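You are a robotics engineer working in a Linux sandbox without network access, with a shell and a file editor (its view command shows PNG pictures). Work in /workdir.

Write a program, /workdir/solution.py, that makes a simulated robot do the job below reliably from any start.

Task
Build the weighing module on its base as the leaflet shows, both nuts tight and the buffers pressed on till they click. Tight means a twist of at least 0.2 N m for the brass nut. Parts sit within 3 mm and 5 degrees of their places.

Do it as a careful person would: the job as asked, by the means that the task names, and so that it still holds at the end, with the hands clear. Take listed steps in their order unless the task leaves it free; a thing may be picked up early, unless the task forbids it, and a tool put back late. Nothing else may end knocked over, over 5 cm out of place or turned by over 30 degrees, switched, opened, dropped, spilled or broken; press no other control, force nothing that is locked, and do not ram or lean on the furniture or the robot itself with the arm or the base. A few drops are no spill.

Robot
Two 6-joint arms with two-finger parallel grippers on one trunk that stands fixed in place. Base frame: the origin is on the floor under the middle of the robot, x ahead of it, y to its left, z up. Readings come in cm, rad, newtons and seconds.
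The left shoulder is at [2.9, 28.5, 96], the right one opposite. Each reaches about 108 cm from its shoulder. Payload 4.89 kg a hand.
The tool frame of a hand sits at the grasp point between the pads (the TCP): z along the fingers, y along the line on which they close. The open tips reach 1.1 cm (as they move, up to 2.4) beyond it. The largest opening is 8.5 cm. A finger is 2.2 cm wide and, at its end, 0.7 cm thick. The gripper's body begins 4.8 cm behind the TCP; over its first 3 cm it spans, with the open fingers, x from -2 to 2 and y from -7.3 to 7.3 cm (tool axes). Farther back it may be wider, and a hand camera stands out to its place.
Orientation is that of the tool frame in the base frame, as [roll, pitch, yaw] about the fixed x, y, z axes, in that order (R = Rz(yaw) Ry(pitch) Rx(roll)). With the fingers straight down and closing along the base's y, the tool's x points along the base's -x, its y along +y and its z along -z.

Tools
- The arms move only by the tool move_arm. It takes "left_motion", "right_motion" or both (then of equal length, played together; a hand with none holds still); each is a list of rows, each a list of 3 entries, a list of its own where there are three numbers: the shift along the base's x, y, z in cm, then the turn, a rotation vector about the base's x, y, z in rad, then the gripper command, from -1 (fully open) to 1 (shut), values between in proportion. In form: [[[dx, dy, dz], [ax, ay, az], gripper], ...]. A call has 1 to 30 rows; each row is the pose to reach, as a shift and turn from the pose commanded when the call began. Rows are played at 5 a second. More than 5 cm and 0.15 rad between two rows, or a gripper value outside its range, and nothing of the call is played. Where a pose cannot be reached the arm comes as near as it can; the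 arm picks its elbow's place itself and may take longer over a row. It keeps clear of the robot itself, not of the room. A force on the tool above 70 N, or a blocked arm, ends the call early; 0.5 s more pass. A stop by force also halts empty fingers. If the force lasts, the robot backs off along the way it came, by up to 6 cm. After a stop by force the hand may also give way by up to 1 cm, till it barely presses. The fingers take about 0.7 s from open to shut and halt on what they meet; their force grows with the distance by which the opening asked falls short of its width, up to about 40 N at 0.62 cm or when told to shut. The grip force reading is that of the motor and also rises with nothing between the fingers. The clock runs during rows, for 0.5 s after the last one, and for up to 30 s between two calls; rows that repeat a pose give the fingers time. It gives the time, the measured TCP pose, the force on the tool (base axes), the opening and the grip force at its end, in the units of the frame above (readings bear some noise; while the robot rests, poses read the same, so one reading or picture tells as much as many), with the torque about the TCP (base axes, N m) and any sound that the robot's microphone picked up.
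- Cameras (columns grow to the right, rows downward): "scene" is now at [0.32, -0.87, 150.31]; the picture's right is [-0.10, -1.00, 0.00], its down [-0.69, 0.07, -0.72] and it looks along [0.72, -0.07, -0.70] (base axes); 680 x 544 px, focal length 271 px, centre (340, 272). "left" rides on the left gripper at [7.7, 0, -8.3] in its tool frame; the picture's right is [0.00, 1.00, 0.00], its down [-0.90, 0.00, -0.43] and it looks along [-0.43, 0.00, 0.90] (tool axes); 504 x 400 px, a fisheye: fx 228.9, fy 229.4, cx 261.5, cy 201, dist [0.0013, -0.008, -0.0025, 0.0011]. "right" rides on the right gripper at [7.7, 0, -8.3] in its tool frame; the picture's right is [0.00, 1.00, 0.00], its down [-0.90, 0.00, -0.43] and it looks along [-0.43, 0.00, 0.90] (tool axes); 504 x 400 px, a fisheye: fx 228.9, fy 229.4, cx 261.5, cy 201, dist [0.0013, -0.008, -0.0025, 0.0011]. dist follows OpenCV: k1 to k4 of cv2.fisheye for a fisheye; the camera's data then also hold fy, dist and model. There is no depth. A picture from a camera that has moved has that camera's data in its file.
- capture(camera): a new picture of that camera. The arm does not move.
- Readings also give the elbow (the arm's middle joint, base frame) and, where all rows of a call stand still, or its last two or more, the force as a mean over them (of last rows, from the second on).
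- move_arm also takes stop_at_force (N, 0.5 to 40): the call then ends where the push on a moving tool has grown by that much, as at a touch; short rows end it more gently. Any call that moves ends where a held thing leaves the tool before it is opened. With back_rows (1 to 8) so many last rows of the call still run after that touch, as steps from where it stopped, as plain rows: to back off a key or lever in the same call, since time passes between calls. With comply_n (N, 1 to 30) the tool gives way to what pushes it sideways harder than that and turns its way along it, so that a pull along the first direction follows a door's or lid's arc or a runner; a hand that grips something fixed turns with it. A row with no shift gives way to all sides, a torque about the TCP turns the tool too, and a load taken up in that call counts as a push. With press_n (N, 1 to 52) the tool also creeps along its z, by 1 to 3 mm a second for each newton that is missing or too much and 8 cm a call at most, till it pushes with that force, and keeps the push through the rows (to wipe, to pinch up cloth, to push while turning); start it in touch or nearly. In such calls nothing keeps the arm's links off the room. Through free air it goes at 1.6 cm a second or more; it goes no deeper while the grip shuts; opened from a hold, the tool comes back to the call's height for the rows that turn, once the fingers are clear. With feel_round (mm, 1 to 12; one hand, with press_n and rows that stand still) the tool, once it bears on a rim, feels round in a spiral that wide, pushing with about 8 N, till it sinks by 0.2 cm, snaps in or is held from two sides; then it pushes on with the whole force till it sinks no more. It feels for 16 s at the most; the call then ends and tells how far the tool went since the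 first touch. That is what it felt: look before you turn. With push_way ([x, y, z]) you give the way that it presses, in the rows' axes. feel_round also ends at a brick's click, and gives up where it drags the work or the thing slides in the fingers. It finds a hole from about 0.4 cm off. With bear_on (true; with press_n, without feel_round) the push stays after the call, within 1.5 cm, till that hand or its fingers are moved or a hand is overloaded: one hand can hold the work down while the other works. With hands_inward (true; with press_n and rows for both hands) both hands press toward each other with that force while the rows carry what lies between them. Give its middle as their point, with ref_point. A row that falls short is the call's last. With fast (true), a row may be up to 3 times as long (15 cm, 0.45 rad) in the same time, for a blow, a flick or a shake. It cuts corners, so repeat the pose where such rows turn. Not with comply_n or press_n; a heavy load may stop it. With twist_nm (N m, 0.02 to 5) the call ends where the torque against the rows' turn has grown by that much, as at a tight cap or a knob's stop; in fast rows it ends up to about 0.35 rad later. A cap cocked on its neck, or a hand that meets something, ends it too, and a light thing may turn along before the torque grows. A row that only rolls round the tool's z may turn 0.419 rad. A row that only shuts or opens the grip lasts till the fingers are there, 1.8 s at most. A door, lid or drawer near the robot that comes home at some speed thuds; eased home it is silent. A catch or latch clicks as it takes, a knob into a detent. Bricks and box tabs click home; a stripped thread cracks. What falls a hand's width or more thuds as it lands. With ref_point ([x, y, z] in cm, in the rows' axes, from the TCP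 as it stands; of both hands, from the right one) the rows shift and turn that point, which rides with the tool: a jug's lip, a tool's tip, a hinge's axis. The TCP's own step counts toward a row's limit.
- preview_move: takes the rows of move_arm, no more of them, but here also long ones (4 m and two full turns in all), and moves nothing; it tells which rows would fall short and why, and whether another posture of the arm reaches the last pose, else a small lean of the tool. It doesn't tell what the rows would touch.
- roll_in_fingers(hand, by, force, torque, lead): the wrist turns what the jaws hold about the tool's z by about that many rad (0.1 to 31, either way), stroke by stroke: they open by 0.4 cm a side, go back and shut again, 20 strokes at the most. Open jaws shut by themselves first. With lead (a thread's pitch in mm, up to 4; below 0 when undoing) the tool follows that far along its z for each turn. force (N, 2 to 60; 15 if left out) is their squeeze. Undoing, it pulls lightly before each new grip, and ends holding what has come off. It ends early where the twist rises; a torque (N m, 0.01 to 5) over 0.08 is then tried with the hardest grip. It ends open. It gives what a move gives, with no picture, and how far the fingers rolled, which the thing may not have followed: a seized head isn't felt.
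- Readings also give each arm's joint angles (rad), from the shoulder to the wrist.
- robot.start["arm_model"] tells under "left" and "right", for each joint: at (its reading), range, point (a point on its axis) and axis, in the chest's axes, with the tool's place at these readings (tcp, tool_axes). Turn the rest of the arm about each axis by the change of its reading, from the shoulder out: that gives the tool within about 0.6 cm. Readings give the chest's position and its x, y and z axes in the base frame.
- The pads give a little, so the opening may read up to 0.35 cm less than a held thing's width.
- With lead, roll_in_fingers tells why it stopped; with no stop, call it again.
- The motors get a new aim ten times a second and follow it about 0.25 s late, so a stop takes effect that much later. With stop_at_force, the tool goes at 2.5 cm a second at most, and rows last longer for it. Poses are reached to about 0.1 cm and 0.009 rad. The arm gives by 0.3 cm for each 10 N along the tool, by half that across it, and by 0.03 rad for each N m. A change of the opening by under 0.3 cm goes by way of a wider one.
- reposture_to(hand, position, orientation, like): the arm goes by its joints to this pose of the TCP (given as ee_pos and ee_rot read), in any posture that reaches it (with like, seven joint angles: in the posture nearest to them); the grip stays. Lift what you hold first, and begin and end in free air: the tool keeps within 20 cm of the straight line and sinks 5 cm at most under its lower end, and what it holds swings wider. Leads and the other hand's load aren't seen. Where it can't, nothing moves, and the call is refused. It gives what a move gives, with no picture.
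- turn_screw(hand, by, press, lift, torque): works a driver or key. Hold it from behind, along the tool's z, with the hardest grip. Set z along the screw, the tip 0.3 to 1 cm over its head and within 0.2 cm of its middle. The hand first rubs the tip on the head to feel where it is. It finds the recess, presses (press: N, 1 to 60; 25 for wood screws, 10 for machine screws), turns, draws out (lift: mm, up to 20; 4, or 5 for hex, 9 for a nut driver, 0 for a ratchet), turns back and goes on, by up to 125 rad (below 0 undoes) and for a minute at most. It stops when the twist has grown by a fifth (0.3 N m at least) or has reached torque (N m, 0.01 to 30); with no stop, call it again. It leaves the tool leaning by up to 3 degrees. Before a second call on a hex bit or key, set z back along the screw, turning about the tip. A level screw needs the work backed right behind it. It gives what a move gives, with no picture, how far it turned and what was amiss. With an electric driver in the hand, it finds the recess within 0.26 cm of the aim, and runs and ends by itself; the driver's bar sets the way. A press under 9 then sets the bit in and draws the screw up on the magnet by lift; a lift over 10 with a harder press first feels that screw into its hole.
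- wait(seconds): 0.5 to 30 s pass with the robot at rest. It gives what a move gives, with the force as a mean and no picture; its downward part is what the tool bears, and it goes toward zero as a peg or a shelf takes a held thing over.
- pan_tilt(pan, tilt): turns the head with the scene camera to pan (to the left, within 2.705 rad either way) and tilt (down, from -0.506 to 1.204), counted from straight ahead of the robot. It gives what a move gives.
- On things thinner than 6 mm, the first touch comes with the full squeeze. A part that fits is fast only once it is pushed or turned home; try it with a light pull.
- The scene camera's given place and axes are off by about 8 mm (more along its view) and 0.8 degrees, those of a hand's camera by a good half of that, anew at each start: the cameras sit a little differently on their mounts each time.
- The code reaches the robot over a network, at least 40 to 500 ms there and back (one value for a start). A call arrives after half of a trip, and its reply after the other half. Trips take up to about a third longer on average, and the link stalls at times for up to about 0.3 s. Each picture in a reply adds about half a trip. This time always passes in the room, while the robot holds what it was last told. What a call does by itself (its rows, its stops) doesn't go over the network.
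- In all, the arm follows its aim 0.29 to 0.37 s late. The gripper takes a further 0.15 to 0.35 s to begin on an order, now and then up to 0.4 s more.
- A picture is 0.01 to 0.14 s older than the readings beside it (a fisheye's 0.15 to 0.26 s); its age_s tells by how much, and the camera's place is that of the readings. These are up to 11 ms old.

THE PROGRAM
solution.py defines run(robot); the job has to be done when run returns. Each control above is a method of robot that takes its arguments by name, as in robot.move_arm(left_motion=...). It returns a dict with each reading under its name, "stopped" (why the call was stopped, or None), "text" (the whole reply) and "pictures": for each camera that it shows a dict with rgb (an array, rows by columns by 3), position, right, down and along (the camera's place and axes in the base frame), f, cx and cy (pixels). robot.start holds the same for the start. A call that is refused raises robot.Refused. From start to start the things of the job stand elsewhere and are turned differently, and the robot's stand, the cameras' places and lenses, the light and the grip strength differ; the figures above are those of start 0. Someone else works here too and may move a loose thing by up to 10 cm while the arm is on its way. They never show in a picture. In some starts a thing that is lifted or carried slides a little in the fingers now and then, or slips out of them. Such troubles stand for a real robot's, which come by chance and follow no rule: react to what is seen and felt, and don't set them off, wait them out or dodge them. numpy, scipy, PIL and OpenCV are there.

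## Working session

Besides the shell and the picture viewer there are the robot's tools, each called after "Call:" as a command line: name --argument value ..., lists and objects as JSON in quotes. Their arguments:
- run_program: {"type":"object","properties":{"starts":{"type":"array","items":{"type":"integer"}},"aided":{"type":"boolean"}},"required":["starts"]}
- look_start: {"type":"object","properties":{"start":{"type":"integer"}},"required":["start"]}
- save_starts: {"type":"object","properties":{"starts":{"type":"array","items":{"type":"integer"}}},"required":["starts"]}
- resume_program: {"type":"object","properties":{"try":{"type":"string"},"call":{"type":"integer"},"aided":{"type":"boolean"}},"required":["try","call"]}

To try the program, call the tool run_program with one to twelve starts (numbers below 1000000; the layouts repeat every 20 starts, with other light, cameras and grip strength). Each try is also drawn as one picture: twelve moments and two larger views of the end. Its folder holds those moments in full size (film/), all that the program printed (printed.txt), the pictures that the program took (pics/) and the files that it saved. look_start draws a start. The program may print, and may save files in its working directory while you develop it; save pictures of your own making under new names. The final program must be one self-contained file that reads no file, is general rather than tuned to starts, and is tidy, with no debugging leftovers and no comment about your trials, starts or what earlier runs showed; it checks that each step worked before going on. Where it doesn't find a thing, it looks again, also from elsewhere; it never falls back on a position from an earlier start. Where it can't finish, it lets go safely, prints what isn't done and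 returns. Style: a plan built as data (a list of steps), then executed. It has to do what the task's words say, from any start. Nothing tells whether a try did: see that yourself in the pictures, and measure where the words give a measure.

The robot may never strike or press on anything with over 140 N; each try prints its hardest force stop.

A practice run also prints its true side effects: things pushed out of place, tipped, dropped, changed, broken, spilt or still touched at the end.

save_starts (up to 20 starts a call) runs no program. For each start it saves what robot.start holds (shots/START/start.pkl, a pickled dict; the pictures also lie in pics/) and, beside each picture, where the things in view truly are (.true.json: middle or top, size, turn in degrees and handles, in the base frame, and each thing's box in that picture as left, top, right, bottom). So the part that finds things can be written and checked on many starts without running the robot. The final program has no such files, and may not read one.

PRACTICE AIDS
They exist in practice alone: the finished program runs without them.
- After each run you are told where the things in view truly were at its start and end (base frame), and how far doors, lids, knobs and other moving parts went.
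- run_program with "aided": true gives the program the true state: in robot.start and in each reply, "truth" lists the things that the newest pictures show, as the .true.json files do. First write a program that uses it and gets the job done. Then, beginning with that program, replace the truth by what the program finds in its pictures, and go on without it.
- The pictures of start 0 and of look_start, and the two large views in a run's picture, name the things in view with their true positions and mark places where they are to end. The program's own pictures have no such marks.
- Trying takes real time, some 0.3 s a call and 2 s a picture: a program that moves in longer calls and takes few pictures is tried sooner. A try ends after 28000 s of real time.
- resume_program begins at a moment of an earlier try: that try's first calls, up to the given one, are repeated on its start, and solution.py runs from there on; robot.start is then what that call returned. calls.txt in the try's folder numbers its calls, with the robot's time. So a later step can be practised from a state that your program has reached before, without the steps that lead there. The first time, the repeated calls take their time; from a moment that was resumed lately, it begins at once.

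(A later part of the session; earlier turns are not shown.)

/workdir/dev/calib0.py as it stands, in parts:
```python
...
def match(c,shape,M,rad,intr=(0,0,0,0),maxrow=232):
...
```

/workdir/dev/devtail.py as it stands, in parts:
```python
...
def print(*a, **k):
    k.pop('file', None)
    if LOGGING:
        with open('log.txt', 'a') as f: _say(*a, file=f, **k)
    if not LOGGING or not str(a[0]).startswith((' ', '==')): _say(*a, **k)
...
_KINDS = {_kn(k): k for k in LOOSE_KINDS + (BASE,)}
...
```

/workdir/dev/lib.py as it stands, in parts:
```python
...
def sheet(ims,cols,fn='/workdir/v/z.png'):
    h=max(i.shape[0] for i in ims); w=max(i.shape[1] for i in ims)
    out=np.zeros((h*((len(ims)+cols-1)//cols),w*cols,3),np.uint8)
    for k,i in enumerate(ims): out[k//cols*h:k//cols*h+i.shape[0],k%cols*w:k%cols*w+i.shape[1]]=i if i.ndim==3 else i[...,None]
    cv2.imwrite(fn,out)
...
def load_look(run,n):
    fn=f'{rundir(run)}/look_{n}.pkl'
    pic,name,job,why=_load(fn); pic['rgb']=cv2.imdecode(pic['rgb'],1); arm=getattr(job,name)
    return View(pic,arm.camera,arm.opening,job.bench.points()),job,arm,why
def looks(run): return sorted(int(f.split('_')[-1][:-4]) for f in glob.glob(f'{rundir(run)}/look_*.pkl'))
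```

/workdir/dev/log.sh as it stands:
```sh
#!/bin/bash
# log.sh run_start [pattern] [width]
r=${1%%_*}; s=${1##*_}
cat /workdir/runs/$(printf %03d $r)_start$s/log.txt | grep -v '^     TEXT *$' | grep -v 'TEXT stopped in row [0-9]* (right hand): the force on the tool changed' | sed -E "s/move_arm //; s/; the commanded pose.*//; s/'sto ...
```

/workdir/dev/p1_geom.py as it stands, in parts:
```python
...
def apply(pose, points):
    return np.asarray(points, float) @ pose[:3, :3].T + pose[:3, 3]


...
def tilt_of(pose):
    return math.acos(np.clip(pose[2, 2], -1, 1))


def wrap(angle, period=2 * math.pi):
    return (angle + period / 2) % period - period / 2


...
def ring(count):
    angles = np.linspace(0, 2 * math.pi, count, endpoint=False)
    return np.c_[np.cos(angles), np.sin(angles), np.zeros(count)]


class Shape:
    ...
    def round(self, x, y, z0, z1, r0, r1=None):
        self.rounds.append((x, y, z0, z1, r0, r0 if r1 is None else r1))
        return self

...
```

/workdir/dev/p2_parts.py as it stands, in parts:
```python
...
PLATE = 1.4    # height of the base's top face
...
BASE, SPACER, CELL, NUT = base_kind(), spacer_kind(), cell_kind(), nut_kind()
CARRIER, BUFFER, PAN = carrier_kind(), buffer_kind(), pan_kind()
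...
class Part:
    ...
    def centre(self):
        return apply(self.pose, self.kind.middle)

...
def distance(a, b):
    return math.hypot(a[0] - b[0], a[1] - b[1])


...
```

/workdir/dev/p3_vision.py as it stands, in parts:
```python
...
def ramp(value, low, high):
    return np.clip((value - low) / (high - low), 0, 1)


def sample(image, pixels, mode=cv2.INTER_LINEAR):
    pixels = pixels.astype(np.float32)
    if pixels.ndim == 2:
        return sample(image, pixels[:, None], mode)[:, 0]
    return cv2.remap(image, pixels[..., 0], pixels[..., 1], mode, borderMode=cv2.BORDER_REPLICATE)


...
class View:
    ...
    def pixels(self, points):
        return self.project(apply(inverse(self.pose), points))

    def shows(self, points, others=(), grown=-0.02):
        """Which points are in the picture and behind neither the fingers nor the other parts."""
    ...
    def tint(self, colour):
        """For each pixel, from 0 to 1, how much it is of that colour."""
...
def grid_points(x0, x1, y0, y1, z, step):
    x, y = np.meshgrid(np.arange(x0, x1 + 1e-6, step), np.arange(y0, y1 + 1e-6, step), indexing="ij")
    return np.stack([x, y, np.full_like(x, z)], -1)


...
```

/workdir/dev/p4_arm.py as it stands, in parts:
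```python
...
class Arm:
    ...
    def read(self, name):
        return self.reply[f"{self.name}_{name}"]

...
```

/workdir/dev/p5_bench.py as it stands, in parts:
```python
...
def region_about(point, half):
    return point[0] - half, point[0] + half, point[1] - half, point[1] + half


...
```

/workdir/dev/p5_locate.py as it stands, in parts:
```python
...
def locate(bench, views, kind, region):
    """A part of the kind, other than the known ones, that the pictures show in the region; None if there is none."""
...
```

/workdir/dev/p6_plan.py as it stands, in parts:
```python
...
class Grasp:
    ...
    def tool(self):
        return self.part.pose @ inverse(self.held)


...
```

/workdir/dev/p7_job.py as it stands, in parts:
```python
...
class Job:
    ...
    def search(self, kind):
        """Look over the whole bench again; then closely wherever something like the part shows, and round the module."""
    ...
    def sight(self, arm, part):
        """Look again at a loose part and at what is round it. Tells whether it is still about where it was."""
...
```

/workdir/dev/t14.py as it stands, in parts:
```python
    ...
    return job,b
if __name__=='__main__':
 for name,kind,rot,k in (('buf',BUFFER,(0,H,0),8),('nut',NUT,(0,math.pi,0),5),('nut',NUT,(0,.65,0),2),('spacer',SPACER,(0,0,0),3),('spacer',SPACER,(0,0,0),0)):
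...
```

```bash
cd /workdir/dev; for s in 30 31 33; do echo == $s; ./log.sh 20_$s 'FORCED|study |SEARCH|dragged|choose.*MOVE|choose None|put down|pick False|sight False|Trouble|^==' 250 | awk '!seen[$0]++' | grep -v line_up | head -34; done
```

```text
== 30
== lower spacer (checkpoint 40)
  choose left MOVE spacer block (85.64,23.67,74.01) yaw 26.1 tilt 0.0 cost 0.08 lean 0.00 w 3.0 open 4.8
  put down; astray []
== load cell (checkpoint 79)
== lower nut (checkpoint 103)
== upper spacer (checkpoint 197)
  choose right MOVE spacer block (96.23,-0.04,74.01) yaw -1.1 tilt 0.0 cost 2.10 lean 0.42 w 3.0 open 4.8
== carrier (checkpoint 237)
  choose left MOVE pan carrier (91.14,12.01,74.01) yaw 34.3 tilt 0.0 cost 0.12 lean 0.00 w 3.0 open 4.8
== upper nut (checkpoint 279)
  sight False (97.60,-34.03,74.01) yaw 0.0 tilt 0.0
  pick False 4.46
  FORCED DROP brass nut (87.47,-18.26,85.25) yaw 123.7 tilt 11.4 in base [ 7.2  2.2 11.2]
== upper nut (checkpoint 297)
  study brass nut [ 87.3 -18.2] True centre [ 92.83 -13.26  75.56] (93.38,-13.25,76.14) yaw -179.9 tilt 136.6 up [-0.69  0.   -0.73] s0.87 fallen TRUTH [85.1, -3.8, 79.4] yaw -51.0 tilt 0; [92.8, -13.2, 75.5] yaw 20.0 tilt 137
  choose right MOVE brass nut (93.38,-13.25,76.14) yaw -179.9 tilt 136.6 cost 10.47 lean 0.51 w 2.65 open 4.5
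  put down; astray ['(74.82,8.38,74.81) yaw 0.4 tilt 69.1']
  study brass nut [75.5  8. ] True centre [74.23  8.66 74.81] (74.23,8.66,74.01) yaw 0.0 tilt 0.0 up [0. 0. 1.] s0.94 stands TRUTH [85.1, -3.8, 79.4] yaw -51.0 tilt 0; [74.2, 8.7, 74.8] yaw -13.0 tilt 0
== buffer 1 (checkpoint 373)
  FORCED DROP pan buffer (84.19,-20.41,85.26) yaw 0.3 tilt 22.5 in base [ 9.3 -1.  11.2]
== buffer 1 (checkpoint 385)
  study pan buffer [ 84.7 -20.6] True centre [ 84.47 -24.15  74.96] (83.77,-22.77,74.98) yaw -63.3 tilt 90.5 up [-1.    0.   -0.01] s0.82 fallen TRUTH [66.1, -22.1, 75.5] yaw -51.0 tilt 0; [66.4, -6.1, 75.5] yaw 50.0 tilt 0; [84.4, -24.1, 74.9] yaw -
  choose right MOVE pan buffer (83.77,-22.77,74.98) yaw -63.3 tilt 90.5 cost 4.53 lean 0.55 w 1.78 open 3.6
== buffer 2 (checkpoint 434)
== buffer 3 (checkpoint 454)
== buffer 4 (checkpoint 475)
== pan (checkpoint 495)
  FORCED DROP weighing pan (83.85,-16.89,88.20) yaw -118.6 tilt 6.6 in base [ 5.8 -1.4 14.2]
== pan (checkpoint 507)
  study weighing pan [ 83.9 -16.8] False TRUTH [83.9, -16.9, 84.5] yaw 61.0 tilt 6
  SEARCH weighing pan
  study weighing pan [107.9   1.9] False TRUTH [83.9, -16.9, 84.5] yaw 61.0 tilt 6
  study weighing pan [ 83.9 -16.9] True centre [ 84.16 -16.18  83.74] (84.54,-16.30,84.66) yaw -97.4 tilt 156.5 up [ 0.08  0.39 -0.92] s0.46 fallen TRUTH [83.9, -16.9, 84.5] yaw 61.0 tilt 6
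  choose None
== 31
== lower spacer (checkpoint 39)
== load cell (checkpoint 65)
== lower nut (checkpoint 89)
  FORCED DROP brass nut (81.61,-11.53,82.24) yaw 106.0 tilt 5.2 in base [-4.5 -3.6  8.2]
== lower nut (checkpoint 102)
  study brass nut [ 81.7 -11.6] True centre [79.25 -8.41 76.29] (79.24,-8.39,77.09) yaw -53.1 tilt 178.7 up [-0.02  0.   -1.  ] s0.86 fallen TRUTH [95.7, -18.6, 74.8] yaw 84.0 tilt 0; [79.2, -8.4, 76.2] yaw -120.0 tilt 180
  choose right MOVE brass nut (79.24,-8.39,77.09) yaw -53.1 tilt 178.7 cost 10.63 lean 0.70 w 2.65 open 4.5
  put down; astray ['(70.41,-8.68,75.40) yaw 157.6 tilt 76.9']
  study brass nut [70.5 -9.4] True centre [70.64 -9.87 75.38] (70.55,-9.07,75.40) yaw -83.7 tilt 91.7 up [-1.    0.   -0.03] s0.86 fallen TRUTH [95.7, -18.6, 74.8] yaw 84.0 tilt 0; [70.6, -9.9, 75.4] yaw 7.0 tilt 90
  choose right MOVE brass nut (70.55,-9.07,75.40) yaw -83.7 tilt 91.7 cost 3.37 lean 1.02 w 2.65 open 4.5
  put down; astray []
== upper spacer (checkpoint 200)
  choose right MOVE spacer block (98.66,-6.21,74.01) yaw 166.3 tilt 0.0 cost 1.75 lean 0.42 w 3.0 open 4.8
  sight False (98.58,-6.08,74.01) yaw 165.3 tilt 0.0
  pick False 4.83
== carrier (checkpoint 229)
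  FORCED DROP pan carrier (84.70,-11.12,85.32) yaw 77.0 tilt 17.0 in base [-4.9 -0.5 11.3]
== carrier (checkpoint 241)
  study pan carrier [ 84.5 -11. ] True centre [ 85.06 -11.29  80.39] (85.05,-11.27,81.34) yaw 142.5 tilt 178.5 up [ 0.02 -0.01 -1.  ] s0.83 fallen TRUTH [85.0, -11.3, 81.2] yaw 77.0 tilt 1
  choose right MOVE pan carrier (85.05,-11.27,81.34) yaw 142.5 tilt 178.5 cost 14.15 lean 0.70 w 3.0 open 4.8
  put down; astray ['(83.02,4.56,79.61) yaw -90.0 tilt 78.4']
  study pan carrier [83.   5.5] True centre [86.75  6.11 74.96] (86.75,6.11,74.01) yaw -119.4 tilt 0.0 up [0. 0. 1.] s0.83 stands TRUTH [86.7, 6.1, 74.9] yaw -119.0 tilt 0
== upper nut (checkpoint 305)
== buffer 1 (checkpoint 362)
== buffer 2 (checkpoint 382)
  FORCED DROP pan buffer (79.24,-35.42,82.02) yaw 11.6 tilt 30.1 in base [19.4 -6.   8. ]
== buffer 2 (checkpoint 394)
  study pan buffer [ 79.2 -34.6] True centre [ 68.69 -33.78  74.94] (67.65,-32.64,75.04) yaw -47.8 tilt 93.6 up [-1.    0.   -0.06] s0.76 fallen TRUTH [68.8, -41.1, 75.5] yaw -92.0 tilt 0; [68.6, -33.8, 74.9] yaw 42.0 tilt 90; [79.8, -36.9, 75.5] yaw
  choose right MOVE pan buffer (67.65,-32.64,75.04) yaw -47.8 tilt 93.6 cost 3.58 lean 0.55 w 1.78 open 3.6
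  pick False 3.56
  study pan buffer [ 69.  -34.2] True centre [ 68.68 -33.8   74.94] (67.66,-32.63,74.87) yaw -48.8 tilt 87.5 up [-1.    0.    0.04] s0.76 fallen TRUTH [68.8, -41.1, 75.5] yaw -92.0 tilt 0; [68.6, -33.8, 74.9] yaw 42.0 tilt 90; [79.8, -36.9, 75.5] yaw
  choose right MOVE pan buffer (67.66,-32.63,74.87) yaw -48.8 tilt 87.5 cost 3.49 lean 0.55 w 1.78 open 3.6
  pick False 3.63
  study pan buffer [ 69.  -34.2] True centre [ 68.68 -33.8   74.94] (67.65,-32.65,74.88) yaw -48.3 tilt 87.5 up [-1.    0.    0.04] s0.76 fallen TRUTH [68.8, -41.1, 75.5] yaw -92.0 tilt 0; [68.6, -33.8, 74.9] yaw 42.0 tilt 90; [79.8, -36.9, 75.5] yaw
== 33
== lower spacer (checkpoint 39)
== load cell (checkpoint 63)
== lower nut (checkpoint 86)
== upper spacer (checkpoint 117)
!! Trouble in travel at call 126: the hand was stopped on its way: row 16: the held thing left the tool
== upper spacer (checkpoint 126)
  study spacer block [ 85.1 -21.6] True centre [ 81.43 -20.91  74.51] (81.43,-20.91,74.01) yaw -111.7 tilt 0.0 up [0. 0. 1.] s0.86 stands TRUTH [90.2, -15.0, 75.9] yaw -90.0 tilt 0; [81.4, -20.9, 74.5] yaw 69.0 tilt 0
  choose None
  choose right MOVE spacer block (81.43,-20.91,74.01) yaw -111.7 tilt 0.0 cost 4.33 lean 0.00 w 4.4 open 6.2
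  put down; astray []
== carrier (checkpoint 177)
  choose left MOVE pan carrier (95.41,-0.51,74.01) yaw 118.2 tilt 0.0 cost 1.80 lean 0.42 w 3.0 open 4.8
== upper nut (checkpoint 219)
  FORCED DROP brass nut (90.66,-25.10,85.48) yaw 118.4 tilt 34.1 in base [ 4.   0.4 11.5]
== upper nut (checkpoint 231)
  study brass nut [ 90.2 -25. ] True centre [ 93.8  -25.52  76.44] (93.93,-25.53,77.23) yaw 177.1 tilt 170.8 up [-0.16  0.   -0.99] s0.87 fallen TRUTH [93.7, -25.5, 76.2] yaw 3.0 tilt 180; [90.1, -13.8, 79.4] yaw 15.0 tilt 0
  dragged brass nut [ 93.8 -25.5  76.4] -> [ 95.6 -24.5  76.4]
  study brass nut [ 95.6 -24.5] True centre [ 95.32 -24.69  76.29] (95.27,-24.70,77.09) yaw 11.3 tilt 176.6 up [-0.06  0.   -1.  ] s0.85 fallen TRUTH [95.3, -24.6, 76.2] yaw 3.0 tilt 180; [90.1, -13.8, 79.4] yaw 15.0 tilt 0
  dragged brass nut [ 95.3 -24.7  76.3] -> [ 95.9 -24.3  76.3]
  study brass nut [ 95.9 -24.3] True centre [ 95.89 -24.38  76.29] (95.87,-24.38,77.09) yaw -4.0 tilt 178.6 up [-0.03  0.   -1.  ] s0.87 fallen TRUTH [95.8, -24.3, 76.2] yaw 3.0 tilt 180; [90.1, -13.8, 79.4] yaw 15.0 tilt 0
!! Trouble in drag at call 277: the fingers have no room at the brass nut
== upper nut (checkpoint 277)
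  study brass nut [ 95.9 -24.4] True centre [ 95.89 -24.37  76.3 ] (95.83,-24.39,77.09) yaw 16.5 tilt 175.7 up [-0.08  0.   -1.  ] s0.87 fallen TRUTH [95.8, -24.3, 76.2] yaw 3.0 tilt 180; [90.1, -13.8, 79.4] yaw 15.0 tilt 0
!! Trouble in drag at call 287: the fingers have no room at the brass nut
== upper nut (checkpoint 287)
  study brass nut [ 95.9 -24.4] True centre [ 95.88 -24.36  76.31] (95.83,-24.39,77.11) yaw 26.8 tilt 176.0 up [-0.07  0.   -1.  ] s0.86 fallen TRUTH [95.8, -24.3, 76.2] yaw 3.0 tilt 180; [90.1, -13.8, 79.4] yaw 15.0 tilt 0
!! Trouble in drag at call 297: the fingers have no room at the brass nut
== upper nut (checkpoint 297)
  study brass nut [ 95.9 -24.4] True centre [ 95.89 -24.36  76.26] (95.84,-24.37,77.06) yaw 12.3 tilt 176.3 up [-0.06  0.   -1.  ] s0.86 fallen TRUTH [95.8, -24.3, 76.2] yaw 3.0 tilt 180; [90.1, -13.8, 79.4] yaw 15.0 tilt 0
!! Trouble in drag at call 307: the fingers have no room at the brass nut
== upper nut (checkpoint 307)
  study brass nut [ 95.9 -24.4] True centre [ 95.87 -24.38  76.3 ] (95.83,-24.40,77.09) yaw 24.8 tilt 177.0 up [-0.05  0.   -1.  ] s0.86 fallen TRUTH [95.8, -24.3, 76.2] yaw 3.0 tilt 180; [90.1, -13.8, 79.4] yaw 15.0 tilt 0
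!! Trouble in drag at call 317: the fingers have no room at the brass nut
== upper nut (checkpoint 317)
```

```bash
cd /workdir/dev; for s in 29 34; do echo == $s; grep -n -m3 'steps farther' /workdir/runs/020_start$s/log.txt; n=$(grep -n -m1 'steps farther' /workdir/runs/020_start$s/log.txt | cut -d: -f1); sed -n "$((n-16)),$((n+4))p" /workdir/runs/020_start$s/log.txt | cut -c1-330; done
```

```text
== 29
804:buffer 4: row 1 steps farther than a row can; nothing moved
808:buffer 4: row 1 steps farther than a row can; nothing moved
812:buffer 4: row 1 steps farther than a row can; nothing moved
  pick True 1.72
  [453] t=1336.0 move_arm l n=21  p=[71.43, -27.63, 78.75] r=[-3.14, -1.009, 0.391] F=[0.18, 0.02, -0.17] M=[0.01, 0.01, 0.01] w=1.72 g=40.0  
  [454] look left for measure_hold
  truth pan buffer [73.1, -26.9, 78.1] yaw 97.0 tilt 1
  hold moved [-0.059 -0.029 -0.002] [ 0. -0.  0.] agree 0.91 0.65 centre [ 73.01 -26.97  78.09]
  [455] t=1337.7 move_arm l n=3  p=[71.42, -27.69, 78.34] r=[3.142, -1.009, 0.393] F=[0.07, -0.15, -0.1] M=[0.03, -0.03, 0.0] w=1.72 g=40.0  
  [456] t=1340.9 move_arm l n=12 {'stop_at_force': 4} p=[71.41, -27.69, 76.2] r=[-3.141, -1.012, 0.393] F=[-0.2, 0.9, 2.9] M=[0.05, -0.06, 0.0] w=1.72 g=40.2  
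  [457] t=1342.5 move_arm l n=2  p=[71.46, -27.74, 76.17] r=[3.14, -1.014, 0.394] F=[-0.04, -0.59, 3.73] M=[0.06, -0.06, -0.03] w=3.05 g=0.0  
  [458] t=1344.5 move_arm l n=6  p=[70.25, -28.27, 76.9] r=[3.141, -1.012, 0.392] F=[-0.11, 0.02, -0.16] M=[0.01, 0.02, -0.04] w=3.05 g=0.0  
  [459] t=1346.2 move_arm l n=5  p=[67.5, -29.37, 78.76] r=[3.141, -1.012, 0.392] F=[-0.06, 0.12, -0.09] M=[0.0, -0.02, 0.01] w=3.05 g=0.1  
  [460] look left for sight
  truth pan buffer [73.1, -27.0, 75.5] yaw 97.0 tilt 0
  sight True (73.00,-27.06,74.02) yaw 22.5 tilt 0.0
  put down; astray []
  choose right direct pan buffer (73.00,-27.06,74.02) yaw 22.5 tilt 0.0 cost 0.01 lean 0.00 w 1.78 open 3.6
  [461] t=1348.3 move_arm l n=30  p=[67.44, -29.3, 87.58] r=[3.142, -1.01, 0.393] F=[-0.6, -0.2, 0.4] M=[0.0, -0.02, -0.01] w=3.05 g=0.0  
buffer 4: row 1 steps farther than a row can; nothing moved
== buffer 4 (checkpoint 461)
  choose right direct pan buffer (73.00,-27.06,74.02) yaw 22.5 tilt 0.0 cost 0.01 lean 0.00 w 1.78 open 3.6
  [462] t=1349.8 move_arm l n=30  p=[67.44, -29.31, 87.56] r=[3.141, -1.012, 0.393] F=[0.4, 0.4, -0.5] M=[-0.02, -0.01, 0.02] w=3.05 g=0.0  
buffer 4: row 1 steps farther than a row can; nothing moved
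== 34
572:buffer 1: row 1 steps farther than a row can; nothing moved
  sight True (84.46,-12.14,82.87) yaw -18.9 tilt 178.1
  [325] t=1136.6 move_arm l n=8 {'stop_at_force': 8} p=[84.94, -10.85, 83.37] r=[3.095, 0.698, 1.211] F=[0.45, 0.96, 0.15] M=[0.02, 0.0, 0.03] w=3.62 g=0.4  
  [326] t=1138.6 move_arm l n=2  p=[85.04, -10.74, 83.63] r=[3.101, 0.7, 1.218] F=[1.95, 2.11, 2.88] M=[0.01, -0.01, 0.06] w=1.74 g=20.7  
  [327] t=1141.6 move_arm l n=10 {'stop_at_force': 12} p=[84.93, -10.9, 87.33] r=[3.105, 0.7, 1.22] F=[0.16, -0.14, 0.05] M=[-0.03, -0.01, -0.03] w=1.74 g=20.4  
  pick True 1.74
  [328] t=1146.3 move_arm l n=18  p=[68.86, -16.0, 78.69] r=[-3.135, -1.043, 0.779] F=[-0.02, -0.24, -0.14] M=[-0.01, -0.04, 0.0] w=1.74 g=20.7  
  [329] look left for measure_hold
  truth pan buffer [70.0, -14.9, 78.0] yaw 96.0 tilt 100
  hold moved [ 0.296 -0.005  0.27 ] [ 0.    -0.032 -0.   ] agree 0.53 0.68 centre [ 70.73 -14.18  77.81]
  [330] t=1148.6 move_arm l n=3  p=[68.61, -16.4, 78.17] r=[-3.138, -1.052, 0.782] F=[0.18, -0.12, -0.02] M=[0.0, 0.04, -0.06] w=1.74 g=21.1  
  [331] t=1152.0 move_arm l n=12 {'stop_at_force': 4} p=[68.62, -16.4, 76.16] r=[-3.14, -1.054, 0.784] F=[0.6, 0.6, 3.4] M=[0.06, -0.05, 0.02] w=1.74 g=20.7  
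  [332] t=1153.8 move_arm l n=2  p=[68.6, -16.4, 76.14] r=[-3.14, -1.056, 0.785] F=[-0.51, 0.61, 2.89] M=[0.06, 0.0, -0.02] w=2.44 g=0.0  
  [333] t=1155.9 move_arm l n=6  p=[67.72, -17.33, 76.84] r=[-3.14, -1.054, 0.784] F=[0.07, 0.14, 0.28] M=[0.03, -0.02, -0.02] w=2.49 g=0.0  
  [334] t=1158.0 move_arm l n=5  p=[65.58, -19.48, 78.53] r=[-3.14, -1.054, 0.784] F=[-0.36, 0.08, -0.11] M=[-0.02, -0.02, -0.03] w=2.49 g=0.1  
  put down; astray ['(69.41,-15.61,75.02) yaw 135.0 tilt 81.3']
  [335] t=1159.6 move_arm l n=30  p=[65.5, -19.5, 87.44] r=[-3.14, -1.052, 0.783] F=[-0.4, 0.6, 0.7] M=[-0.02, -0.02, -0.01] w=2.49 g=0.0  
buffer 1: row 1 steps farther than a row can; nothing moved
== buffer 1 (checkpoint 335)
  [336] t=1161.2 move_arm l n=30  p=[65.5, -19.5, 87.42] r=[-3.14, -1.054, 0.784] F=[0.7, -0.2, 0.1] M=[0.01, -0.01, -0.02] w=2.49 g=0.2  
  [337] t=1162.6 move_arm r n=19  p=[52.01, -46.22, 100.03] r=[3.138, 0.0, 3.142] F=[0.2, -0.1, 0.2] M=[0.02, 0.04, -0.03] w=8.46 g=0.0  
  [338] look right for study
```

```bash
cd /workdir/dev; for s in 35 36 37; do echo == $s; ./log.sh 20_$s 'FORCED|study |SEARCH|dragged|choose.*MOVE|choose None|put down|pick False|sight False|Trouble' 330 | awk '!seen[$0]++' | grep -A5 'FORCED DROP pan buffer' | head -14; ./log.sh 20_$s 'look .* for study|FORCED DROP pan buffer' 60 | grep -A5 'FORCED' | tr '\n' ' '; echo; done
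```

```text
== 35
  FORCED DROP pan buffer (86.32,-18.78,85.37) yaw 18.3 tilt 29.6 in base [ 7.8  1.1 11.4]
!! Trouble in line_up at call 356: forced drop
  study pan buffer [ 86.8 -19.4] False TRUTH [79.0, -30.3, 75.5] yaw -41.0 tilt 0; [64.7, -19.5, 75.5] yaw -172.0 tilt 0; [80.6, -16.5, 76.3] yaw -148.0 tilt 90; [67.3, -30.0, 75.5] yaw -24.0 tilt 0
  SEARCH pan buffer
  study pan buffer [ 80.6 -16.5] False TRUTH [79.0, -30.3, 75.5] yaw -41.0 tilt 0; [64.7, -19.5, 75.5] yaw -172.0 tilt 0; [80.6, -16.5, 76.3] yaw -148.0 tilt 90; [67.3, -30.0, 75.5] yaw -24.0 tilt 0
  study pan buffer [85.7 -2. ] False TRUTH [79.0, -30.3, 75.5] yaw -41.0 tilt 0; [64.7, -19.5, 75.5] yaw -172.0 tilt 0; [80.6, -16.5, 76.3] yaw -148.0 tilt 90; [67.3, -30.0, 75.5] yaw -24.0 tilt 0
  FORCED DROP pan buffer (86.32,-18.78,85.37) yaw 18.3 tilt    [360] look right for study   [370] look right for study   [393] look right for study   [403] look right for study   [413] look right for study 
== 36
  FORCED DROP pan buffer (86.77,-12.52,85.83) yaw -33.9 tilt 20.5 in base [ 1.5  1.5 11.8]
!! Trouble in line_up at call 320: forced drop
  study pan buffer [ 86.8 -12. ] False TRUTH [80.5, -19.2, 82.1] yaw -46.0 tilt 0; [77.8, -36.9, 75.5] yaw 116.0 tilt 0; [89.5, -19.3, 82.1] yaw -53.0 tilt 0; [88.7, -13.2, 76.3] yaw -74.0 tilt 90
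  SEARCH pan buffer
  study pan buffer [85.8 -2. ] False TRUTH [80.5, -19.2, 82.1] yaw -46.0 tilt 0; [77.8, -36.9, 75.5] yaw 116.0 tilt 0; [89.5, -19.3, 82.1] yaw -53.0 tilt 0; [88.7, -13.2, 76.3] yaw -74.0 tilt 90
  study pan buffer [83.  -9.4] False TRUTH [80.5, -19.2, 82.1] yaw -46.0 tilt 0; [77.8, -36.9, 75.5] yaw 116.0 tilt 0; [89.5, -19.3, 82.1] yaw -53.0 tilt 0; [88.7, -13.2, 76.3] yaw -74.0 tilt 90
  FORCED DROP pan buffer (86.77,-12.52,85.83) yaw -33.9 tilt   [324] look right for study   [334] look right for study   [357] look right for study   [368] look right for study   [378] look right for study 
== 37
  FORCED DROP pan buffer (86.50,-16.86,85.32) yaw -13.8 tilt 17.2 in base [ 5.8  1.3 11.3]
!! Trouble in line_up at call 299: forced drop
  study pan buffer [ 86.3 -17.4] False TRUTH [65.1, -5.9, 75.5] yaw 143.0 tilt 0; [86.4, -17.2, 82.1] yaw -83.0 tilt 0; [76.2, -54.4, 75.5] yaw 51.0 tilt 0; [91.3, -31.6, 75.5] yaw 31.0 tilt 0
  SEARCH pan buffer
  study pan buffer [ 86.5 -17.2] False TRUTH [65.1, -5.9, 75.5] yaw 143.0 tilt 0; [86.4, -17.2, 82.1] yaw -83.0 tilt 0; [76.2, -54.4, 75.5] yaw 51.0 tilt 0; [91.3, -31.6, 75.5] yaw 31.0 tilt 0
  study pan buffer [85.6 -2.2] False TRUTH [65.1, -5.9, 75.5] yaw 143.0 tilt 0; [86.4, -17.2, 82.1] yaw -83.0 tilt 0; [76.2, -54.4, 75.5] yaw 51.0 tilt 0; [91.3, -31.6, 75.5] yaw 31.0 tilt 0
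  FORCED DROP pan buffer (86.50,-16.86,85.32) yaw -13.8 tilt   [303] look right for study   [313] look right for study   [336] look right for study   [346] look right for study   [356] look right for study 
```

```bash
cd /workdir/runs; for d in 01[6-9]_* 020_*; do f=$d/log.txt; [ -f $f ] && awk -v d=$d '/^== /{st=$0} /held thing left the tool|slipped out of|did not come up|not in the fingers/{ if ($0 ~ /^!!/) print d, st, "|", substr($0,1,120)}' $f | head -3; done | cut -c1-190
```

```text
016_start12 == line_up load cell (checkpoint 70) | !! Trouble in travel at call 71: the hand was stopped on its way: stopped in row 8 (right hand): the held thing left the
016_start7 == line_up load cell (checkpoint 70) | !! Trouble in travel at call 71: the hand was stopped on its way: stopped in row 17 (right hand): the held thing left th
017_start7 == line_up lower spacer (checkpoint 60) | !! Trouble in travel at call 61: the hand was stopped on its way: stopped in row 21 (right hand): the held thing left th
017_start7 == line_up lower spacer (checkpoint 89) | !! Trouble in travel at call 90: the hand was stopped on its way: stopped in row 17 (right hand): the held thing left th
017_start7 == line_up buffer 3 (checkpoint 401) | !! Trouble in measure_hold at call 403: the pan buffer is not in the fingers as it should be
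018_start2 == line_up lower spacer (checkpoint 49) | !! Trouble in travel at call 50: the hand was stopped on its way: stopped in row 19 (right hand): the held thing left th
019_start16 == line_up carrier (checkpoint 204) | !! Trouble in travel at call 205: the hand was stopped on its way: stopped in row 7 (right hand): the held thing left th
019_start17 == lower nut (checkpoint 86) | !! Trouble in pick at call 94: the brass nut did not come up with the hand
019_start20 == line_up lower spacer (checkpoint 49) | !! Trouble in travel at call 50: the hand was stopped on its way: stopped in row 23 (right hand): the held thing left th
020_start32 == line_up load cell (checkpoint 113) | !! Trouble in travel at call 114: the hand was stopped on its way: stopped in row 9 (right hand): the held thing left th
020_start33 == line_up upper spacer (checkpoint 125) | !! Trouble in travel at call 126: the hand was stopped on its way: stopped in row 16 (right hand): the held thing left t
020_start35 == line_up lower spacer (checkpoint 50) | !! Trouble in travel at call 51: the hand was stopped on its way: stopped in row 25 (right hand): the held thing left th
020_start37 == line_up carrier (checkpoint 172) | !! Trouble in travel at call 173: the hand was stopped on its way: stopped in row 1 (right hand): the held thing left th
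020_start38 == lower nut (checkpoint 102) | !! Trouble in travel at call 134: the hand was stopped on its way: stopped in row 21 (right hand): the held thing left t
020_start38 == line_up upper spacer (checkpoint 246) | !! Trouble in travel at call 247: the hand was stopped on its way: stopped in row 20 (right hand): the held thing left t
020_start38 == carrier (checkpoint 292) | !! Trouble in pick at call 301: the pan carrier did not come up with the hand
```

```bash
cd /workdir/dev; cat > t24.py <<'E'
exec(open("lib.py").read())
def crop(view,p,h=38,z=3):
    u=view.pixels(np.array([p]))[0].round().astype(int)
    im=np.clip((view.image*[130,150,140]/255)**0.7*255,0,255).astype(np.uint8)[:,:,::-1]
    im=cv2.copyMakeBorder(im,h,h,h,h,cv2.BORDER_CONSTANT)[u[1]:u[1]+2*h,u[0]:u[0]+2*h]
    return cv2.resize(im,None,fx=z,fy=z,interpolation=cv2.INTER_CUBIC)[::-1,::-1]
ims=[]
for run,n0,p in (('20_35',360,(80.6,-16.5,76.3)),('20_36',324,(88.7,-13.2,76.3)),('20_37',303,(86.4,-17.2,82.1))):
    L=[n for n in looks(run) if n>=n0][:5]; print(L)
    ims+=[crop(load_look(run,n)[0],p) for n in L]
sheet(ims,5)
E
python t24.py
```

```text
[360, 362, 364, 366, 368]
[324, 326, 328, 330, 332]
[303, 305, 307, 309, 311]
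```

View /workdir/v/z.png

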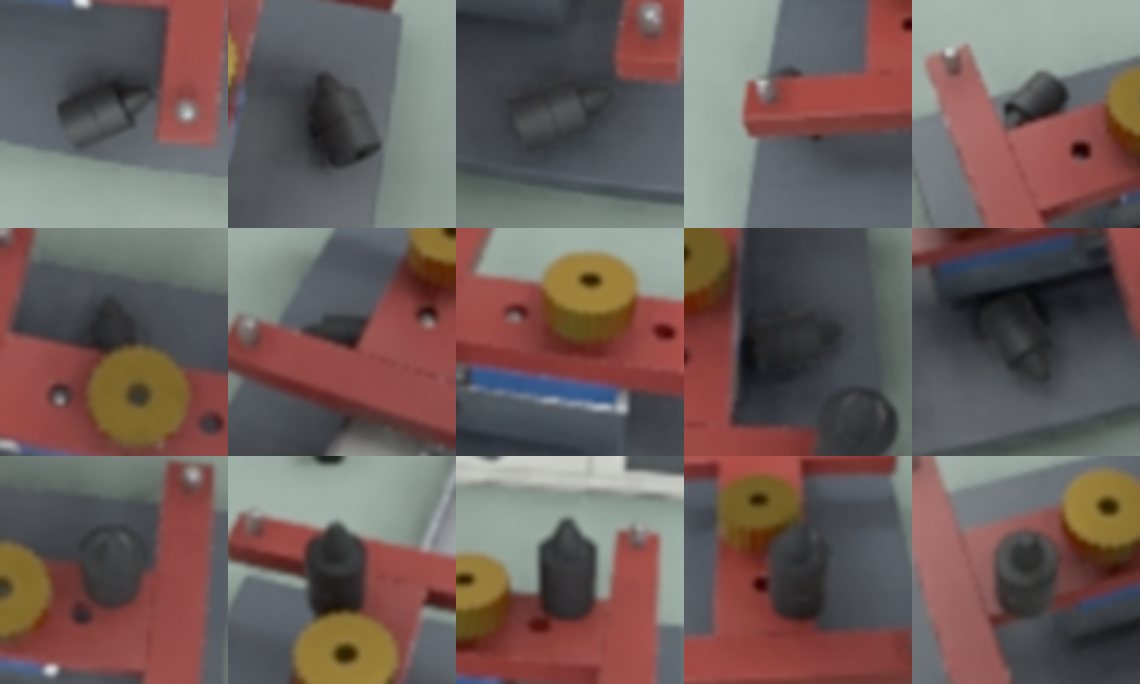

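```bash
cd /workdir/dev; cat > t25.py <<'E'
exec(open("lib.py").read())
import os
def stats(view,pts):
    u=view.pixels(pts); return np.c_[sample(view.redness,u),sample(view.blueness,u),sample(view.lightness,u)]
for d in sorted(glob.glob('/workdir/runs/019_start*'))+sorted(glob.glob('/workdir/runs/020_start3[5-7]')):
    run=d.split('/')[-1].replace('start','').lstrip('0'); B=[];S=[];C=[]
    for n in looks(run)[::-1][:60:2]:
        try: view,job,arm,why=load_look(run,n)
        except Exception as e: continue
        b=job.bench; base=b.built['base']; oth=b.module+b.loose+([Part(arm.held.kind,view.tool@arm.held.pose)] if arm.held else [])
        if 'pan' in b.built or arm.held: continue
        g=apply(base.pose,grid_points(-10,10,-6,6,PLATE+.01,.5).reshape(-1,3)); g=g[view.shows(g,oth[1:],0.3)]
        if len(g): S.append(stats(view,g))
        for p in oth:
            if p.kind is BUFFER and not p.fallen:
                q=apply(p.pose,np.array([(0,0,z) for z in (.6,1,1.4,1.8)])+0); q=np.vstack([q+s for s in .45*ring(6)]); q=q[view.shows(q,[o for o in oth if o is not p],0.3)]
                if len(q): B.append(stats(view,q))
    if not B: continue
    B,S=np.vstack(B),np.vstack(S); S2=S[S[:,2]<-0.8]
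    f=lambda A:'b-r %s light %s'%(np.percentile(A[:,1]-A[:,0],[5,50,95]).round(2),np.percentile(A[:,2],[5,50,95]).round(2))
    print(run,'BUF',f(B),'| SLATE',f(S),'| dark',np.percentile(S2[:,1]-S2[:,0],[5,50]).round(2) if len(S2) else '')
E
python t25.py
```

```text
19_15 BUF b-r [-0.03  0.02  0.05] light [-1.68 -1.33 -0.95] | SLATE b-r [0.06 0.11 0.17] light [-1.04 -0.64 -0.29] | dark [0.05 0.09]
19_16 BUF b-r [-0.03  0.01  0.05] light [-1.7  -1.33 -0.93] | SLATE b-r [0.05 0.11 0.16] light [-1.01 -0.6  -0.33] | dark [0.05 0.1 ]
19_17 BUF b-r [-0.05  0.    0.04] light [-1.61 -1.29 -0.89] | SLATE b-r [0.03 0.1  0.15] light [-1.14 -0.68 -0.38] | dark [0.04 0.09]
19_18 BUF b-r [-0.04  0.01  0.06] light [-1.71 -1.32 -1.  ] | SLATE b-r [0.05 0.11 0.15] light [-0.99 -0.62 -0.35] | dark [0.06 0.1 ]
19_19 BUF b-r [-0.12 -0.05  0.  ] light [-1.78 -1.34 -0.92] | SLATE b-r [0.03 0.1  0.15] light [-1.12 -0.66 -0.39] | dark [0.02 0.07]
19_20 BUF b-r [-0.04  0.01  0.04] light [-1.54 -1.32 -0.99] | SLATE b-r [0.05 0.11 0.16] light [-1.04 -0.71 -0.45] | dark [0.04 0.1 ]
19_21 BUF b-r [-0.06 -0.02  0.03] light [-1.81 -1.33 -0.92] | SLATE b-r [0.04 0.1  0.15] light [-1.06 -0.65 -0.32] | dark [0.05 0.09]
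19_22 BUF b-r [-0.03  0.01  0.04] light [-1.61 -1.31 -0.97] | SLATE b-r [0.05 0.11 0.16] light [-1.07 -0.63 -0.29] | dark [0.03 0.08]
19_23 BUF b-r [-0.    0.04  0.07] light [-1.57 -1.32 -1.  ] | SLATE b-r [0.06 0.12 0.17] light [-1.05 -0.69 -0.48] | dark [0.05 0.1 ]
19_24 BUF b-r [-0.02  0.03  0.07] light [-1.62 -1.29 -0.8 ] | SLATE b-r [0.06 0.12 0.16] light [-1.02 -0.59 -0.34] | dark [0.07 0.1 ]
19_26 BUF b-r [-0.04  0.    0.03] light [-1.74 -1.36 -1.03] | SLATE b-r [0.04 0.1  0.15] light [-1.04 -0.65 -0.36] | dark [0.03 0.09]
19_27 BUF b-r [-0.06 -0.03  0.  ] light [-1.71 -1.34 -1.02] | SLATE b-r [0.03 0.1  0.15] light [-1.07 -0.65 -0.32] | dark [0.02 0.07]
20_35 BUF b-r [-0.09 -0.04  0.01] light [-1.62 -1.33 -1.05] | SLATE b-r [0.02 0.1  0.15] light [-1.21 -0.77 -0.47] | dark [-0.01  0.09]
20_36 BUF b-r [-0.06 -0.    0.04] light [-1.64 -1.33 -1.07] | SLATE b-r [0.04 0.11 0.16] light [-1.27 -0.71 -0.44] | dark [0.02 0.1 ]
20_37 BUF b-r [-0.09 -0.03  0.02] light [-1.61 -1.34 -1.06] | SLATE b-r [0.04 0.1  0.15] light [-1.15 -0.69 -0.43] | dark [0.04 0.09]
```

```bash
cd /workdir/dev; cat t22.py; cat t23.py | head -30
```

```text
exec(open("lib.py").read())
import sys,re
from multiprocessing import Pool
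def one(a):
    run,ns=a
    L=[load_look(run,n) for n in ns]; job=L[-1][1]; b=job.bench
    if not b.astray: return f'{run} {ns[0]} no astray'
    kind=b.astray[0].kind; spot=apply(L[0][0].tool,(0,0,15))
    t=time.time(); p=locate(b,[l[0] for l in L],kind,region_about(spot,18))
    T=getattr(job,'truth',None) or []; T=T['things'] if isinstance(T,dict) else T
    T=[t_ for t_ in T if t_['name']==kind.name and 'centre' in t_]
    tr=min(T,key=lambda t_:distance(t_['centre'],p.centre)) if T and p else None
    return f"{run} {ns[0]} {kind.name} {time.time()-t:.0f}s "+(f"{p.centre.round(1)} tilt {math.degrees(tilt_of(p.pose)):.0f} s{p.score:.2f} {'fallen' if p.fallen else 'stands'}" if p else 'None')+(f" | true {tr['centre']} tilt {tr.get('tilt')}" if tr else '')
A=[]
for d in sorted(sum((glob.glob(f'/workdir/runs/{int(r):03d}_start*') for r in sys.argv[1:]),[])):
    run=re.sub(r'.*/0*(\d+)_start',r'\1_',d); cur=None
    for l in open(d+'/log.txt'):
        m=re.match(r'  \[(\d+)\] look \w+ for (\w+)',l)
        if m and m.group(2)=='study': cur=[int(m.group(1))]; A.append((run,cur))
        elif m and m.group(2)=='look_from' and cur and len(cur)<5: cur.append(int(m.group(1)))
        elif m or l.startswith('  study'): cur=None
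A=[a for a in A if not (a[0]=="19_17" and 330<a[1][0]<470)]
with Pool(2) as P:
    for r in P.imap(one,A): print(r)
exec(open("lib.py").read())
for run,n in (('20_29',466),('20_34',395)):
    job=_load(f'{rundir(run)}/ck_{n}.pkl'); arm=job.left
    goal = tool_pose((WORK_AREA[0] - 6, arm.shoulder[1] * 1.1, job.bench.z + 26))
    print(run,'aim',arm.unwound(arm.aim),'pose',arm.unwound(arm.pose),'roll',arm.roll(arm.aim),'heading',arm.posture(arm.aim)[1],arm.read('joint angles'))
    way=way_to(job.bench,arm,goal)
    for w in way[:6]: print('  ',arm.unwound(w),arm.roll(w))
    P=arm.path(arm.aim,*way); print(len(P),[(round(norm(b[:3,3]-a[:3,3]),2),round(norm(turn_between(a,b)),3)) for a,b in zip([arm.aim]+P,P)][:8])
```

```bash
cd /workdir/dev; cat > t26.py <<'E'
# t26.py RUNS [-k kind] : replay distinct study cases against truth
exec(open("lib.py").read())
import sys,re
from multiprocessing import Pool
def cases(runs):
    A=[]
    for d in sorted(sum((glob.glob(f'/workdir/runs/{int(r):03d}_start*') for r in runs),[])):
        run=re.sub(r'.*/0*(\d+)_start',r'\1_',d); cur=None; seen=set()
        for l in open(d+'/log.txt'):
            m=re.match(r'  \[(\d+)\] look \w+ for (\w+)',l)
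            if m and m.group(2)=='study': cur=[int(m.group(1))]
            elif m and m.group(2)=='look_from' and cur and len(cur)<5: cur.append(int(m.group(1)))
            elif l.startswith('  study') and cur:
                g=re.match(r'  study (.*?) \[\s*(\S+)\s+(\S+?)\s*\] (True|False)',l)
                T=[(eval(a),float(b) if b!='None' else 0,float(c) if c!='None' else 0) for a,b,c in re.findall(r'(\[[^\]]*\]) yaw (\S+) tilt ([^;\s]+)',l.split('TRUTH')[1])]
                spot=(float(g[2]),float(g[3])); key=(g[1],round(spot[0]/5),round(spot[1]/5),tuple(sorted(tuple(np.round(t[0])) for t in T)))
                if key not in seen: A.append((run,cur,g[1],spot,T,g[4]))
                seen.add(key); cur=None
            elif m: cur=None
    return A
def one(a):
    run,ns,kind,spot,T,was=a; kind=_KINDS[kind]
    L=[load_look(run,n) for n in ns]; b=L[-1][1].bench
    spot=apply(L[0][0].pose,(0,0,0)); sight=L[0][0].tool[:3,:3]@(-0.25,0,0.968); spot=spot+sight*(b.z+1.5-spot[2])/sight[2]
    t=time.time(); p=locate(b,[l[0] for l in L],kind,region_about(spot,18))
    unknown=[t_ for t_ in T if not any(o.kind is kind and distance(o.centre,t_[0])<1.2 for o in b.module+b.loose) and distance(t_[0],spot)<16]
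    tr=min(unknown,key=lambda t_:distance(t_[0],p.centre if p else spot),default=None)
    good=bool(p and tr and distance(tr[0],p.centre)<(1.0 if kind is CELL else .6) and abs(wrap(math.degrees(tilt_of(p.pose))-tr[2],180 if kind is SPACER else 720))<14)
    tag=('ok  ' if good else 'MISS') if tr else ('none' if not p or p.score<0.45 else 'FALSE')
    return f"{tag} {run} {ns[0]} {kind.name} was {was} {time.time()-t:.0f}s "+(f"{p.centre.round(1)} tilt {math.degrees(tilt_of(p.pose)):.0f} s{p.score:.2f} {'fallen' if p.fallen else 'stands'}" if p else 'None')+(f" | true {tr[0]} tilt {tr[2]}" if tr else '')
if __name__=='__main__':
    a=sys.argv[1:]; k=a[a.index('-k')+1] if '-k' in a else ''; a=a[:a.index('-k')] if '-k' in a else a
    A=[c for c in cases(a) if re.search(k,c[2]+c[0])]
    with Pool(2) as P:
        for r in P.imap(one,A): print(r,flush=True)
E
export OMP_NUM_THREADS=1; time python t26.py 20 -k buffer
```

```text
ok   20_29 353 pan buffer was True 5s [ 82.7 -32.8  75.4] tilt 89 s0.85 fallen | true [82.8, -32.9, 75.3] tilt 90.0
ok   20_29 379 pan buffer was True 6s [ 72.9 -29.1  75.6] tilt 0 s0.92 stands | true [72.9, -29.2, 75.5] tilt 0.0
ok   20_29 434 pan buffer was True 6s [ 72.2 -28.9  75. ] tilt 89 s0.85 fallen | true [72.3, -29.0, 74.9] tilt 90.0
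ok   20_30 389 pan buffer was True 7s [ 84.5 -24.2  75. ] tilt 90 s0.82 fallen | true [84.4, -24.1, 74.9] tilt 90.0
ok   20_31 408 pan buffer was True 6s [ 68.7 -33.8  75. ] tilt 95 s0.76 fallen | true [68.6, -33.8, 74.9] tilt 90.0
ok   20_31 426 pan buffer was True 5s [ 68.7 -33.8  74.9] tilt 86 s0.76 fallen | true [68.6, -33.8, 74.9] tilt 90.0
MISS 20_34 308 pan buffer was True 5s [ 84.8 -11.6  81.3] tilt 178 s0.73 fallen | true [84.7, -11.6, 82.1] tilt 0.0
MISS 20_35 370 pan buffer was False 4s [82.8 -9.9 77.9] tilt 157 s0.36 fallen | true [80.6, -16.5, 76.3] tilt 90.0
MISS 20_35 403 pan buffer was False 4s [ 87.5 -11.4  78.8] tilt 97 s0.31 fallen | true [80.6, -16.5, 76.3] tilt 90.0
MISS 20_35 424 pan buffer was False 4s [87.7 -9.6 77. ] tilt 132 s0.34 fallen | true [80.6, -16.5, 76.3] tilt 90.0
MISS 20_35 444 pan buffer was False 4s [87.5 -8.8 76.9] tilt 76 s0.31 fallen | true [80.6, -16.5, 76.3] tilt 90.0
MISS 20_35 464 pan buffer was False 4s [ 83.6 -10.   78.2] tilt 103 s0.31 fallen | true [80.6, -16.5, 76.3] tilt 90.0
MISS 20_35 485 pan buffer was False 4s [ 83.5 -16.9  78.2] tilt 146 s0.38 fallen | true [80.6, -16.5, 76.3] tilt 90.0
MISS 20_35 510 pan buffer was False 5s [ 87.2 -12.6  77.3] tilt 73 s0.36 fallen | true [80.6, -16.5, 76.3] tilt 90.0
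MISS 20_35 607 pan buffer was False 4s [ 81.5 -16.7  76.7] tilt 136 s0.37 fallen | true [80.6, -16.5, 76.3] tilt 90.0
MISS 20_35 628 pan buffer was False 4s [ 81.3 -16.2  77.3] tilt 44 s0.39 fallen | true [80.6, -16.5, 76.3] tilt 90.0
MISS 20_35 648 pan buffer was False 4s [ 86.7 -16.9  77.5] tilt 12 s0.35 fallen | true [80.6, -16.5, 76.3] tilt 90.0
MISS 20_35 668 pan buffer was False 4s [ 85.9 -16.   76.4] tilt 87 s0.34 fallen | true [80.6, -16.5, 76.3] tilt 90.0
MISS 20_35 689 pan buffer was False 5s [ 83.2 -17.2  77. ] tilt 67 s0.34 fallen | true [80.6, -16.5, 76.3] tilt 90.0
FALSE 20_35 701 pan buffer was False 4s [85.9 -2.2 76.1] tilt 127 s0.48 fallen
MISS 20_36 334 pan buffer was False 4s [ 87.6 -10.5  78.7] tilt 83 s0.42 fallen | true [88.7, -13.2, 76.3] tilt 90.0
MISS 20_36 368 pan buffer was False 4s [ 87.9 -11.5  79.1] tilt 132 s0.40 fallen | true [88.7, -13.2, 76.3] tilt 90.0
MISS 20_36 408 pan buffer was False 4s [ 88.9 -13.1  76.7] tilt 123 s0.45 fallen | true [88.7, -13.2, 76.3] tilt 90.0
MISS 20_36 429 pan buffer was False 4s [ 89.2 -13.3  76.3] tilt 117 s0.39 fallen | true [88.7, -13.2, 76.3] tilt 90.0
MISS 20_36 454 pan buffer was False 5s [ 88.5 -12.4  76.2] tilt 112 s0.43 fallen | true [88.7, -13.2, 76.3] tilt 90.0
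MISS 20_36 509 pan buffer was False 4s [ 87.9 -11.1  79.6] tilt 32 s0.40 fallen | true [88.7, -13.2, 76.3] tilt 90.0
MISS 20_36 529 pan buffer was False 4s [ 87.7 -10.9  78.7] tilt 125 s0.40 fallen | true [88.7, -13.2, 76.3] tilt 90.0
MISS 20_36 549 pan buffer was False 4s [ 88.  -11.7  79.2] tilt 119 s0.37 fallen | true [88.7, -13.2, 76.3] tilt 90.0
MISS 20_36 570 pan buffer was False 4s [ 89.5 -13.7  76.6] tilt 130 s0.40 fallen | true [88.7, -13.2, 76.3] tilt 90.0
MISS 20_36 594 pan buffer was True 5s [ 87.5 -11.   79.5] tilt 107 s0.41 fallen | true [88.7, -13.2, 76.3] tilt 90.0
MISS 20_36 622 pan buffer was False 4s [ 87.3 -11.5  78.9] tilt 128 s0.38 fallen | true [88.7, -13.2, 76.3] tilt 90.0
MISS 20_36 656 pan buffer was False 4s [ 87.4 -10.7  79. ] tilt 126 s0.39 fallen | true [88.7, -13.2, 76.3] tilt 90.0
MISS 20_36 676 pan buffer was False 4s [ 87.5 -11.5  78.4] tilt 98 s0.45 fallen | true [88.7, -13.2, 76.3] tilt 90.0
ok   20_36 696 pan buffer was False 4s [ 88.7 -13.2  76.4] tilt 93 s0.52 fallen | true [88.7, -13.2, 76.3] tilt 90.0
ok   20_36 717 pan buffer was False 4s [ 88.8 -13.2  76.3] tilt 91 s0.51 fallen | true [88.7, -13.2, 76.3] tilt 90.0
ok   20_36 741 pan buffer was False 4s [ 88.6 -13.3  76.2] tilt 92 s0.46 fallen | true [88.7, -13.2, 76.3] tilt 90.0
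MISS 20_36 795 pan buffer was False 4s [ 87.8 -11.4  78.8] tilt 131 s0.42 fallen | true [88.7, -13.2, 76.3] tilt 90.0
MISS 20_37 313 pan buffer was False 4s [ 87.1 -11.5  78.7] tilt 95 s0.37 fallen | true [86.4, -17.2, 82.1] tilt 0.0
MISS 20_37 367 pan buffer was False 4s [ 87.8 -11.5  78.8] tilt 108 s0.38 fallen | true [86.4, -17.2, 82.1] tilt 0.0
MISS 20_37 387 pan buffer was False 4s [ 87.6 -10.9  79.4] tilt 71 s0.34 fallen | true [86.4, -17.2, 82.1] tilt 0.0
MISS 20_37 407 pan buffer was False 4s [ 87.8 -10.9  79.3] tilt 106 s0.39 fallen | true [86.4, -17.2, 82.1] tilt 0.0
MISS 20_37 418 pan buffer was False 3s [ 85.9 -19.1  77.8] tilt 35 s0.27 fallen | true [86.4, -17.2, 82.1] tilt 0.0
MISS 20_37 442 pan buffer was False 5s [ 87.2 -12.   76.9] tilt 48 s0.37 fallen | true [86.4, -17.2, 82.1] tilt 0.0
MISS 20_37 538 pan buffer was False 4s [ 88.2 -10.5  79. ] tilt 82 s0.34 fallen | true [86.4, -17.2, 82.1] tilt 0.0
MISS 20_37 559 pan buffer was False 5s [ 87.8 -10.5  78.1] tilt 167 s0.39 fallen | true [86.4, -17.2, 82.1] tilt 0.0
MISS 20_37 579 pan buffer was False 4s [ 87.3 -11.6  78.9] tilt 90 s0.42 fallen | true [86.4, -17.2, 82.1] tilt 0.0
MISS 20_37 599 pan buffer was False 4s [ 87.5 -10.7  77.8] tilt 83 s0.37 fallen | true [86.4, -17.2, 82.1] tilt 0.0
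MISS 20_37 620 pan buffer was False 4s [ 87.9 -11.5  79. ] tilt 143 s0.34 fallen | true [86.4, -17.2, 82.1] tilt 0.0
MISS 20_37 644 pan buffer was False 5s [ 87.6 -11.9  79.9] tilt 128 s0.34 fallen | true [86.4, -17.2, 82.1] tilt 0.0
MISS 20_37 1244 pan buffer was False 4s [ 88.  -11.8  79.4] tilt 129 s0.36 fallen | true [86.4, -17.2, 82.1] tilt 0.0
real	1m51.288s
user	3m36.972s
sys	0m1.884s
```

```bash
cd /workdir/dev; cat > t27.py <<'E'
exec(open("lib.py").read())
def crop(view,im,p,h=55,z=2):
    u=view.pixels(np.array([p]))[0].round().astype(int)
    im=cv2.copyMakeBorder(im,h,h,h,h,cv2.BORDER_CONSTANT)[u[1]:u[1]+2*h,u[0]:u[0]+2*h]
    return cv2.resize(im,None,fx=z,fy=z,interpolation=cv2.INTER_CUBIC)[::-1,::-1]
R=[[],[],[],[]]
for run,n,p in (('20_35',360,(80.6,-16.5,76.3)),('20_35',364,(80.6,-16.5,76.3)),('20_36',330,(88.7,-13.2,76.3)),('20_36',332,(88.7,-13.2,76.3)),('20_37',309,(86.4,-17.2,82.1))):
    v=load_look(run,n)[0]
    red,blue,light=v.redness,v.blueness,v.lightness
    pale = (1 - ramp(np.abs(red - blue), 0.3, 0.55)) * (1 - ramp(red - 0.1, 0.25, 0.5))
    br=cv2.GaussianBlur(blue-red,(0,0),0.8)
    R[0].append(crop(v,np.clip((v.image*[130,150,140]/255)**0.7*255,0,255).astype(np.uint8)[:,:,::-1],p))
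    R[1].append(crop(v,np.uint8(255*v.tint('black')),p))
    R[2].append(crop(v,np.uint8(255*ramp(br,-0.1,0.2)),p))
    R[3].append(crop(v,np.uint8(255*ramp(-light-6*np.maximum(br-0.02,0),0.7,1.15)*pale),p))
sheet(sum(R,[]),5)
E
python t27.py
```

```text
(no output)
```

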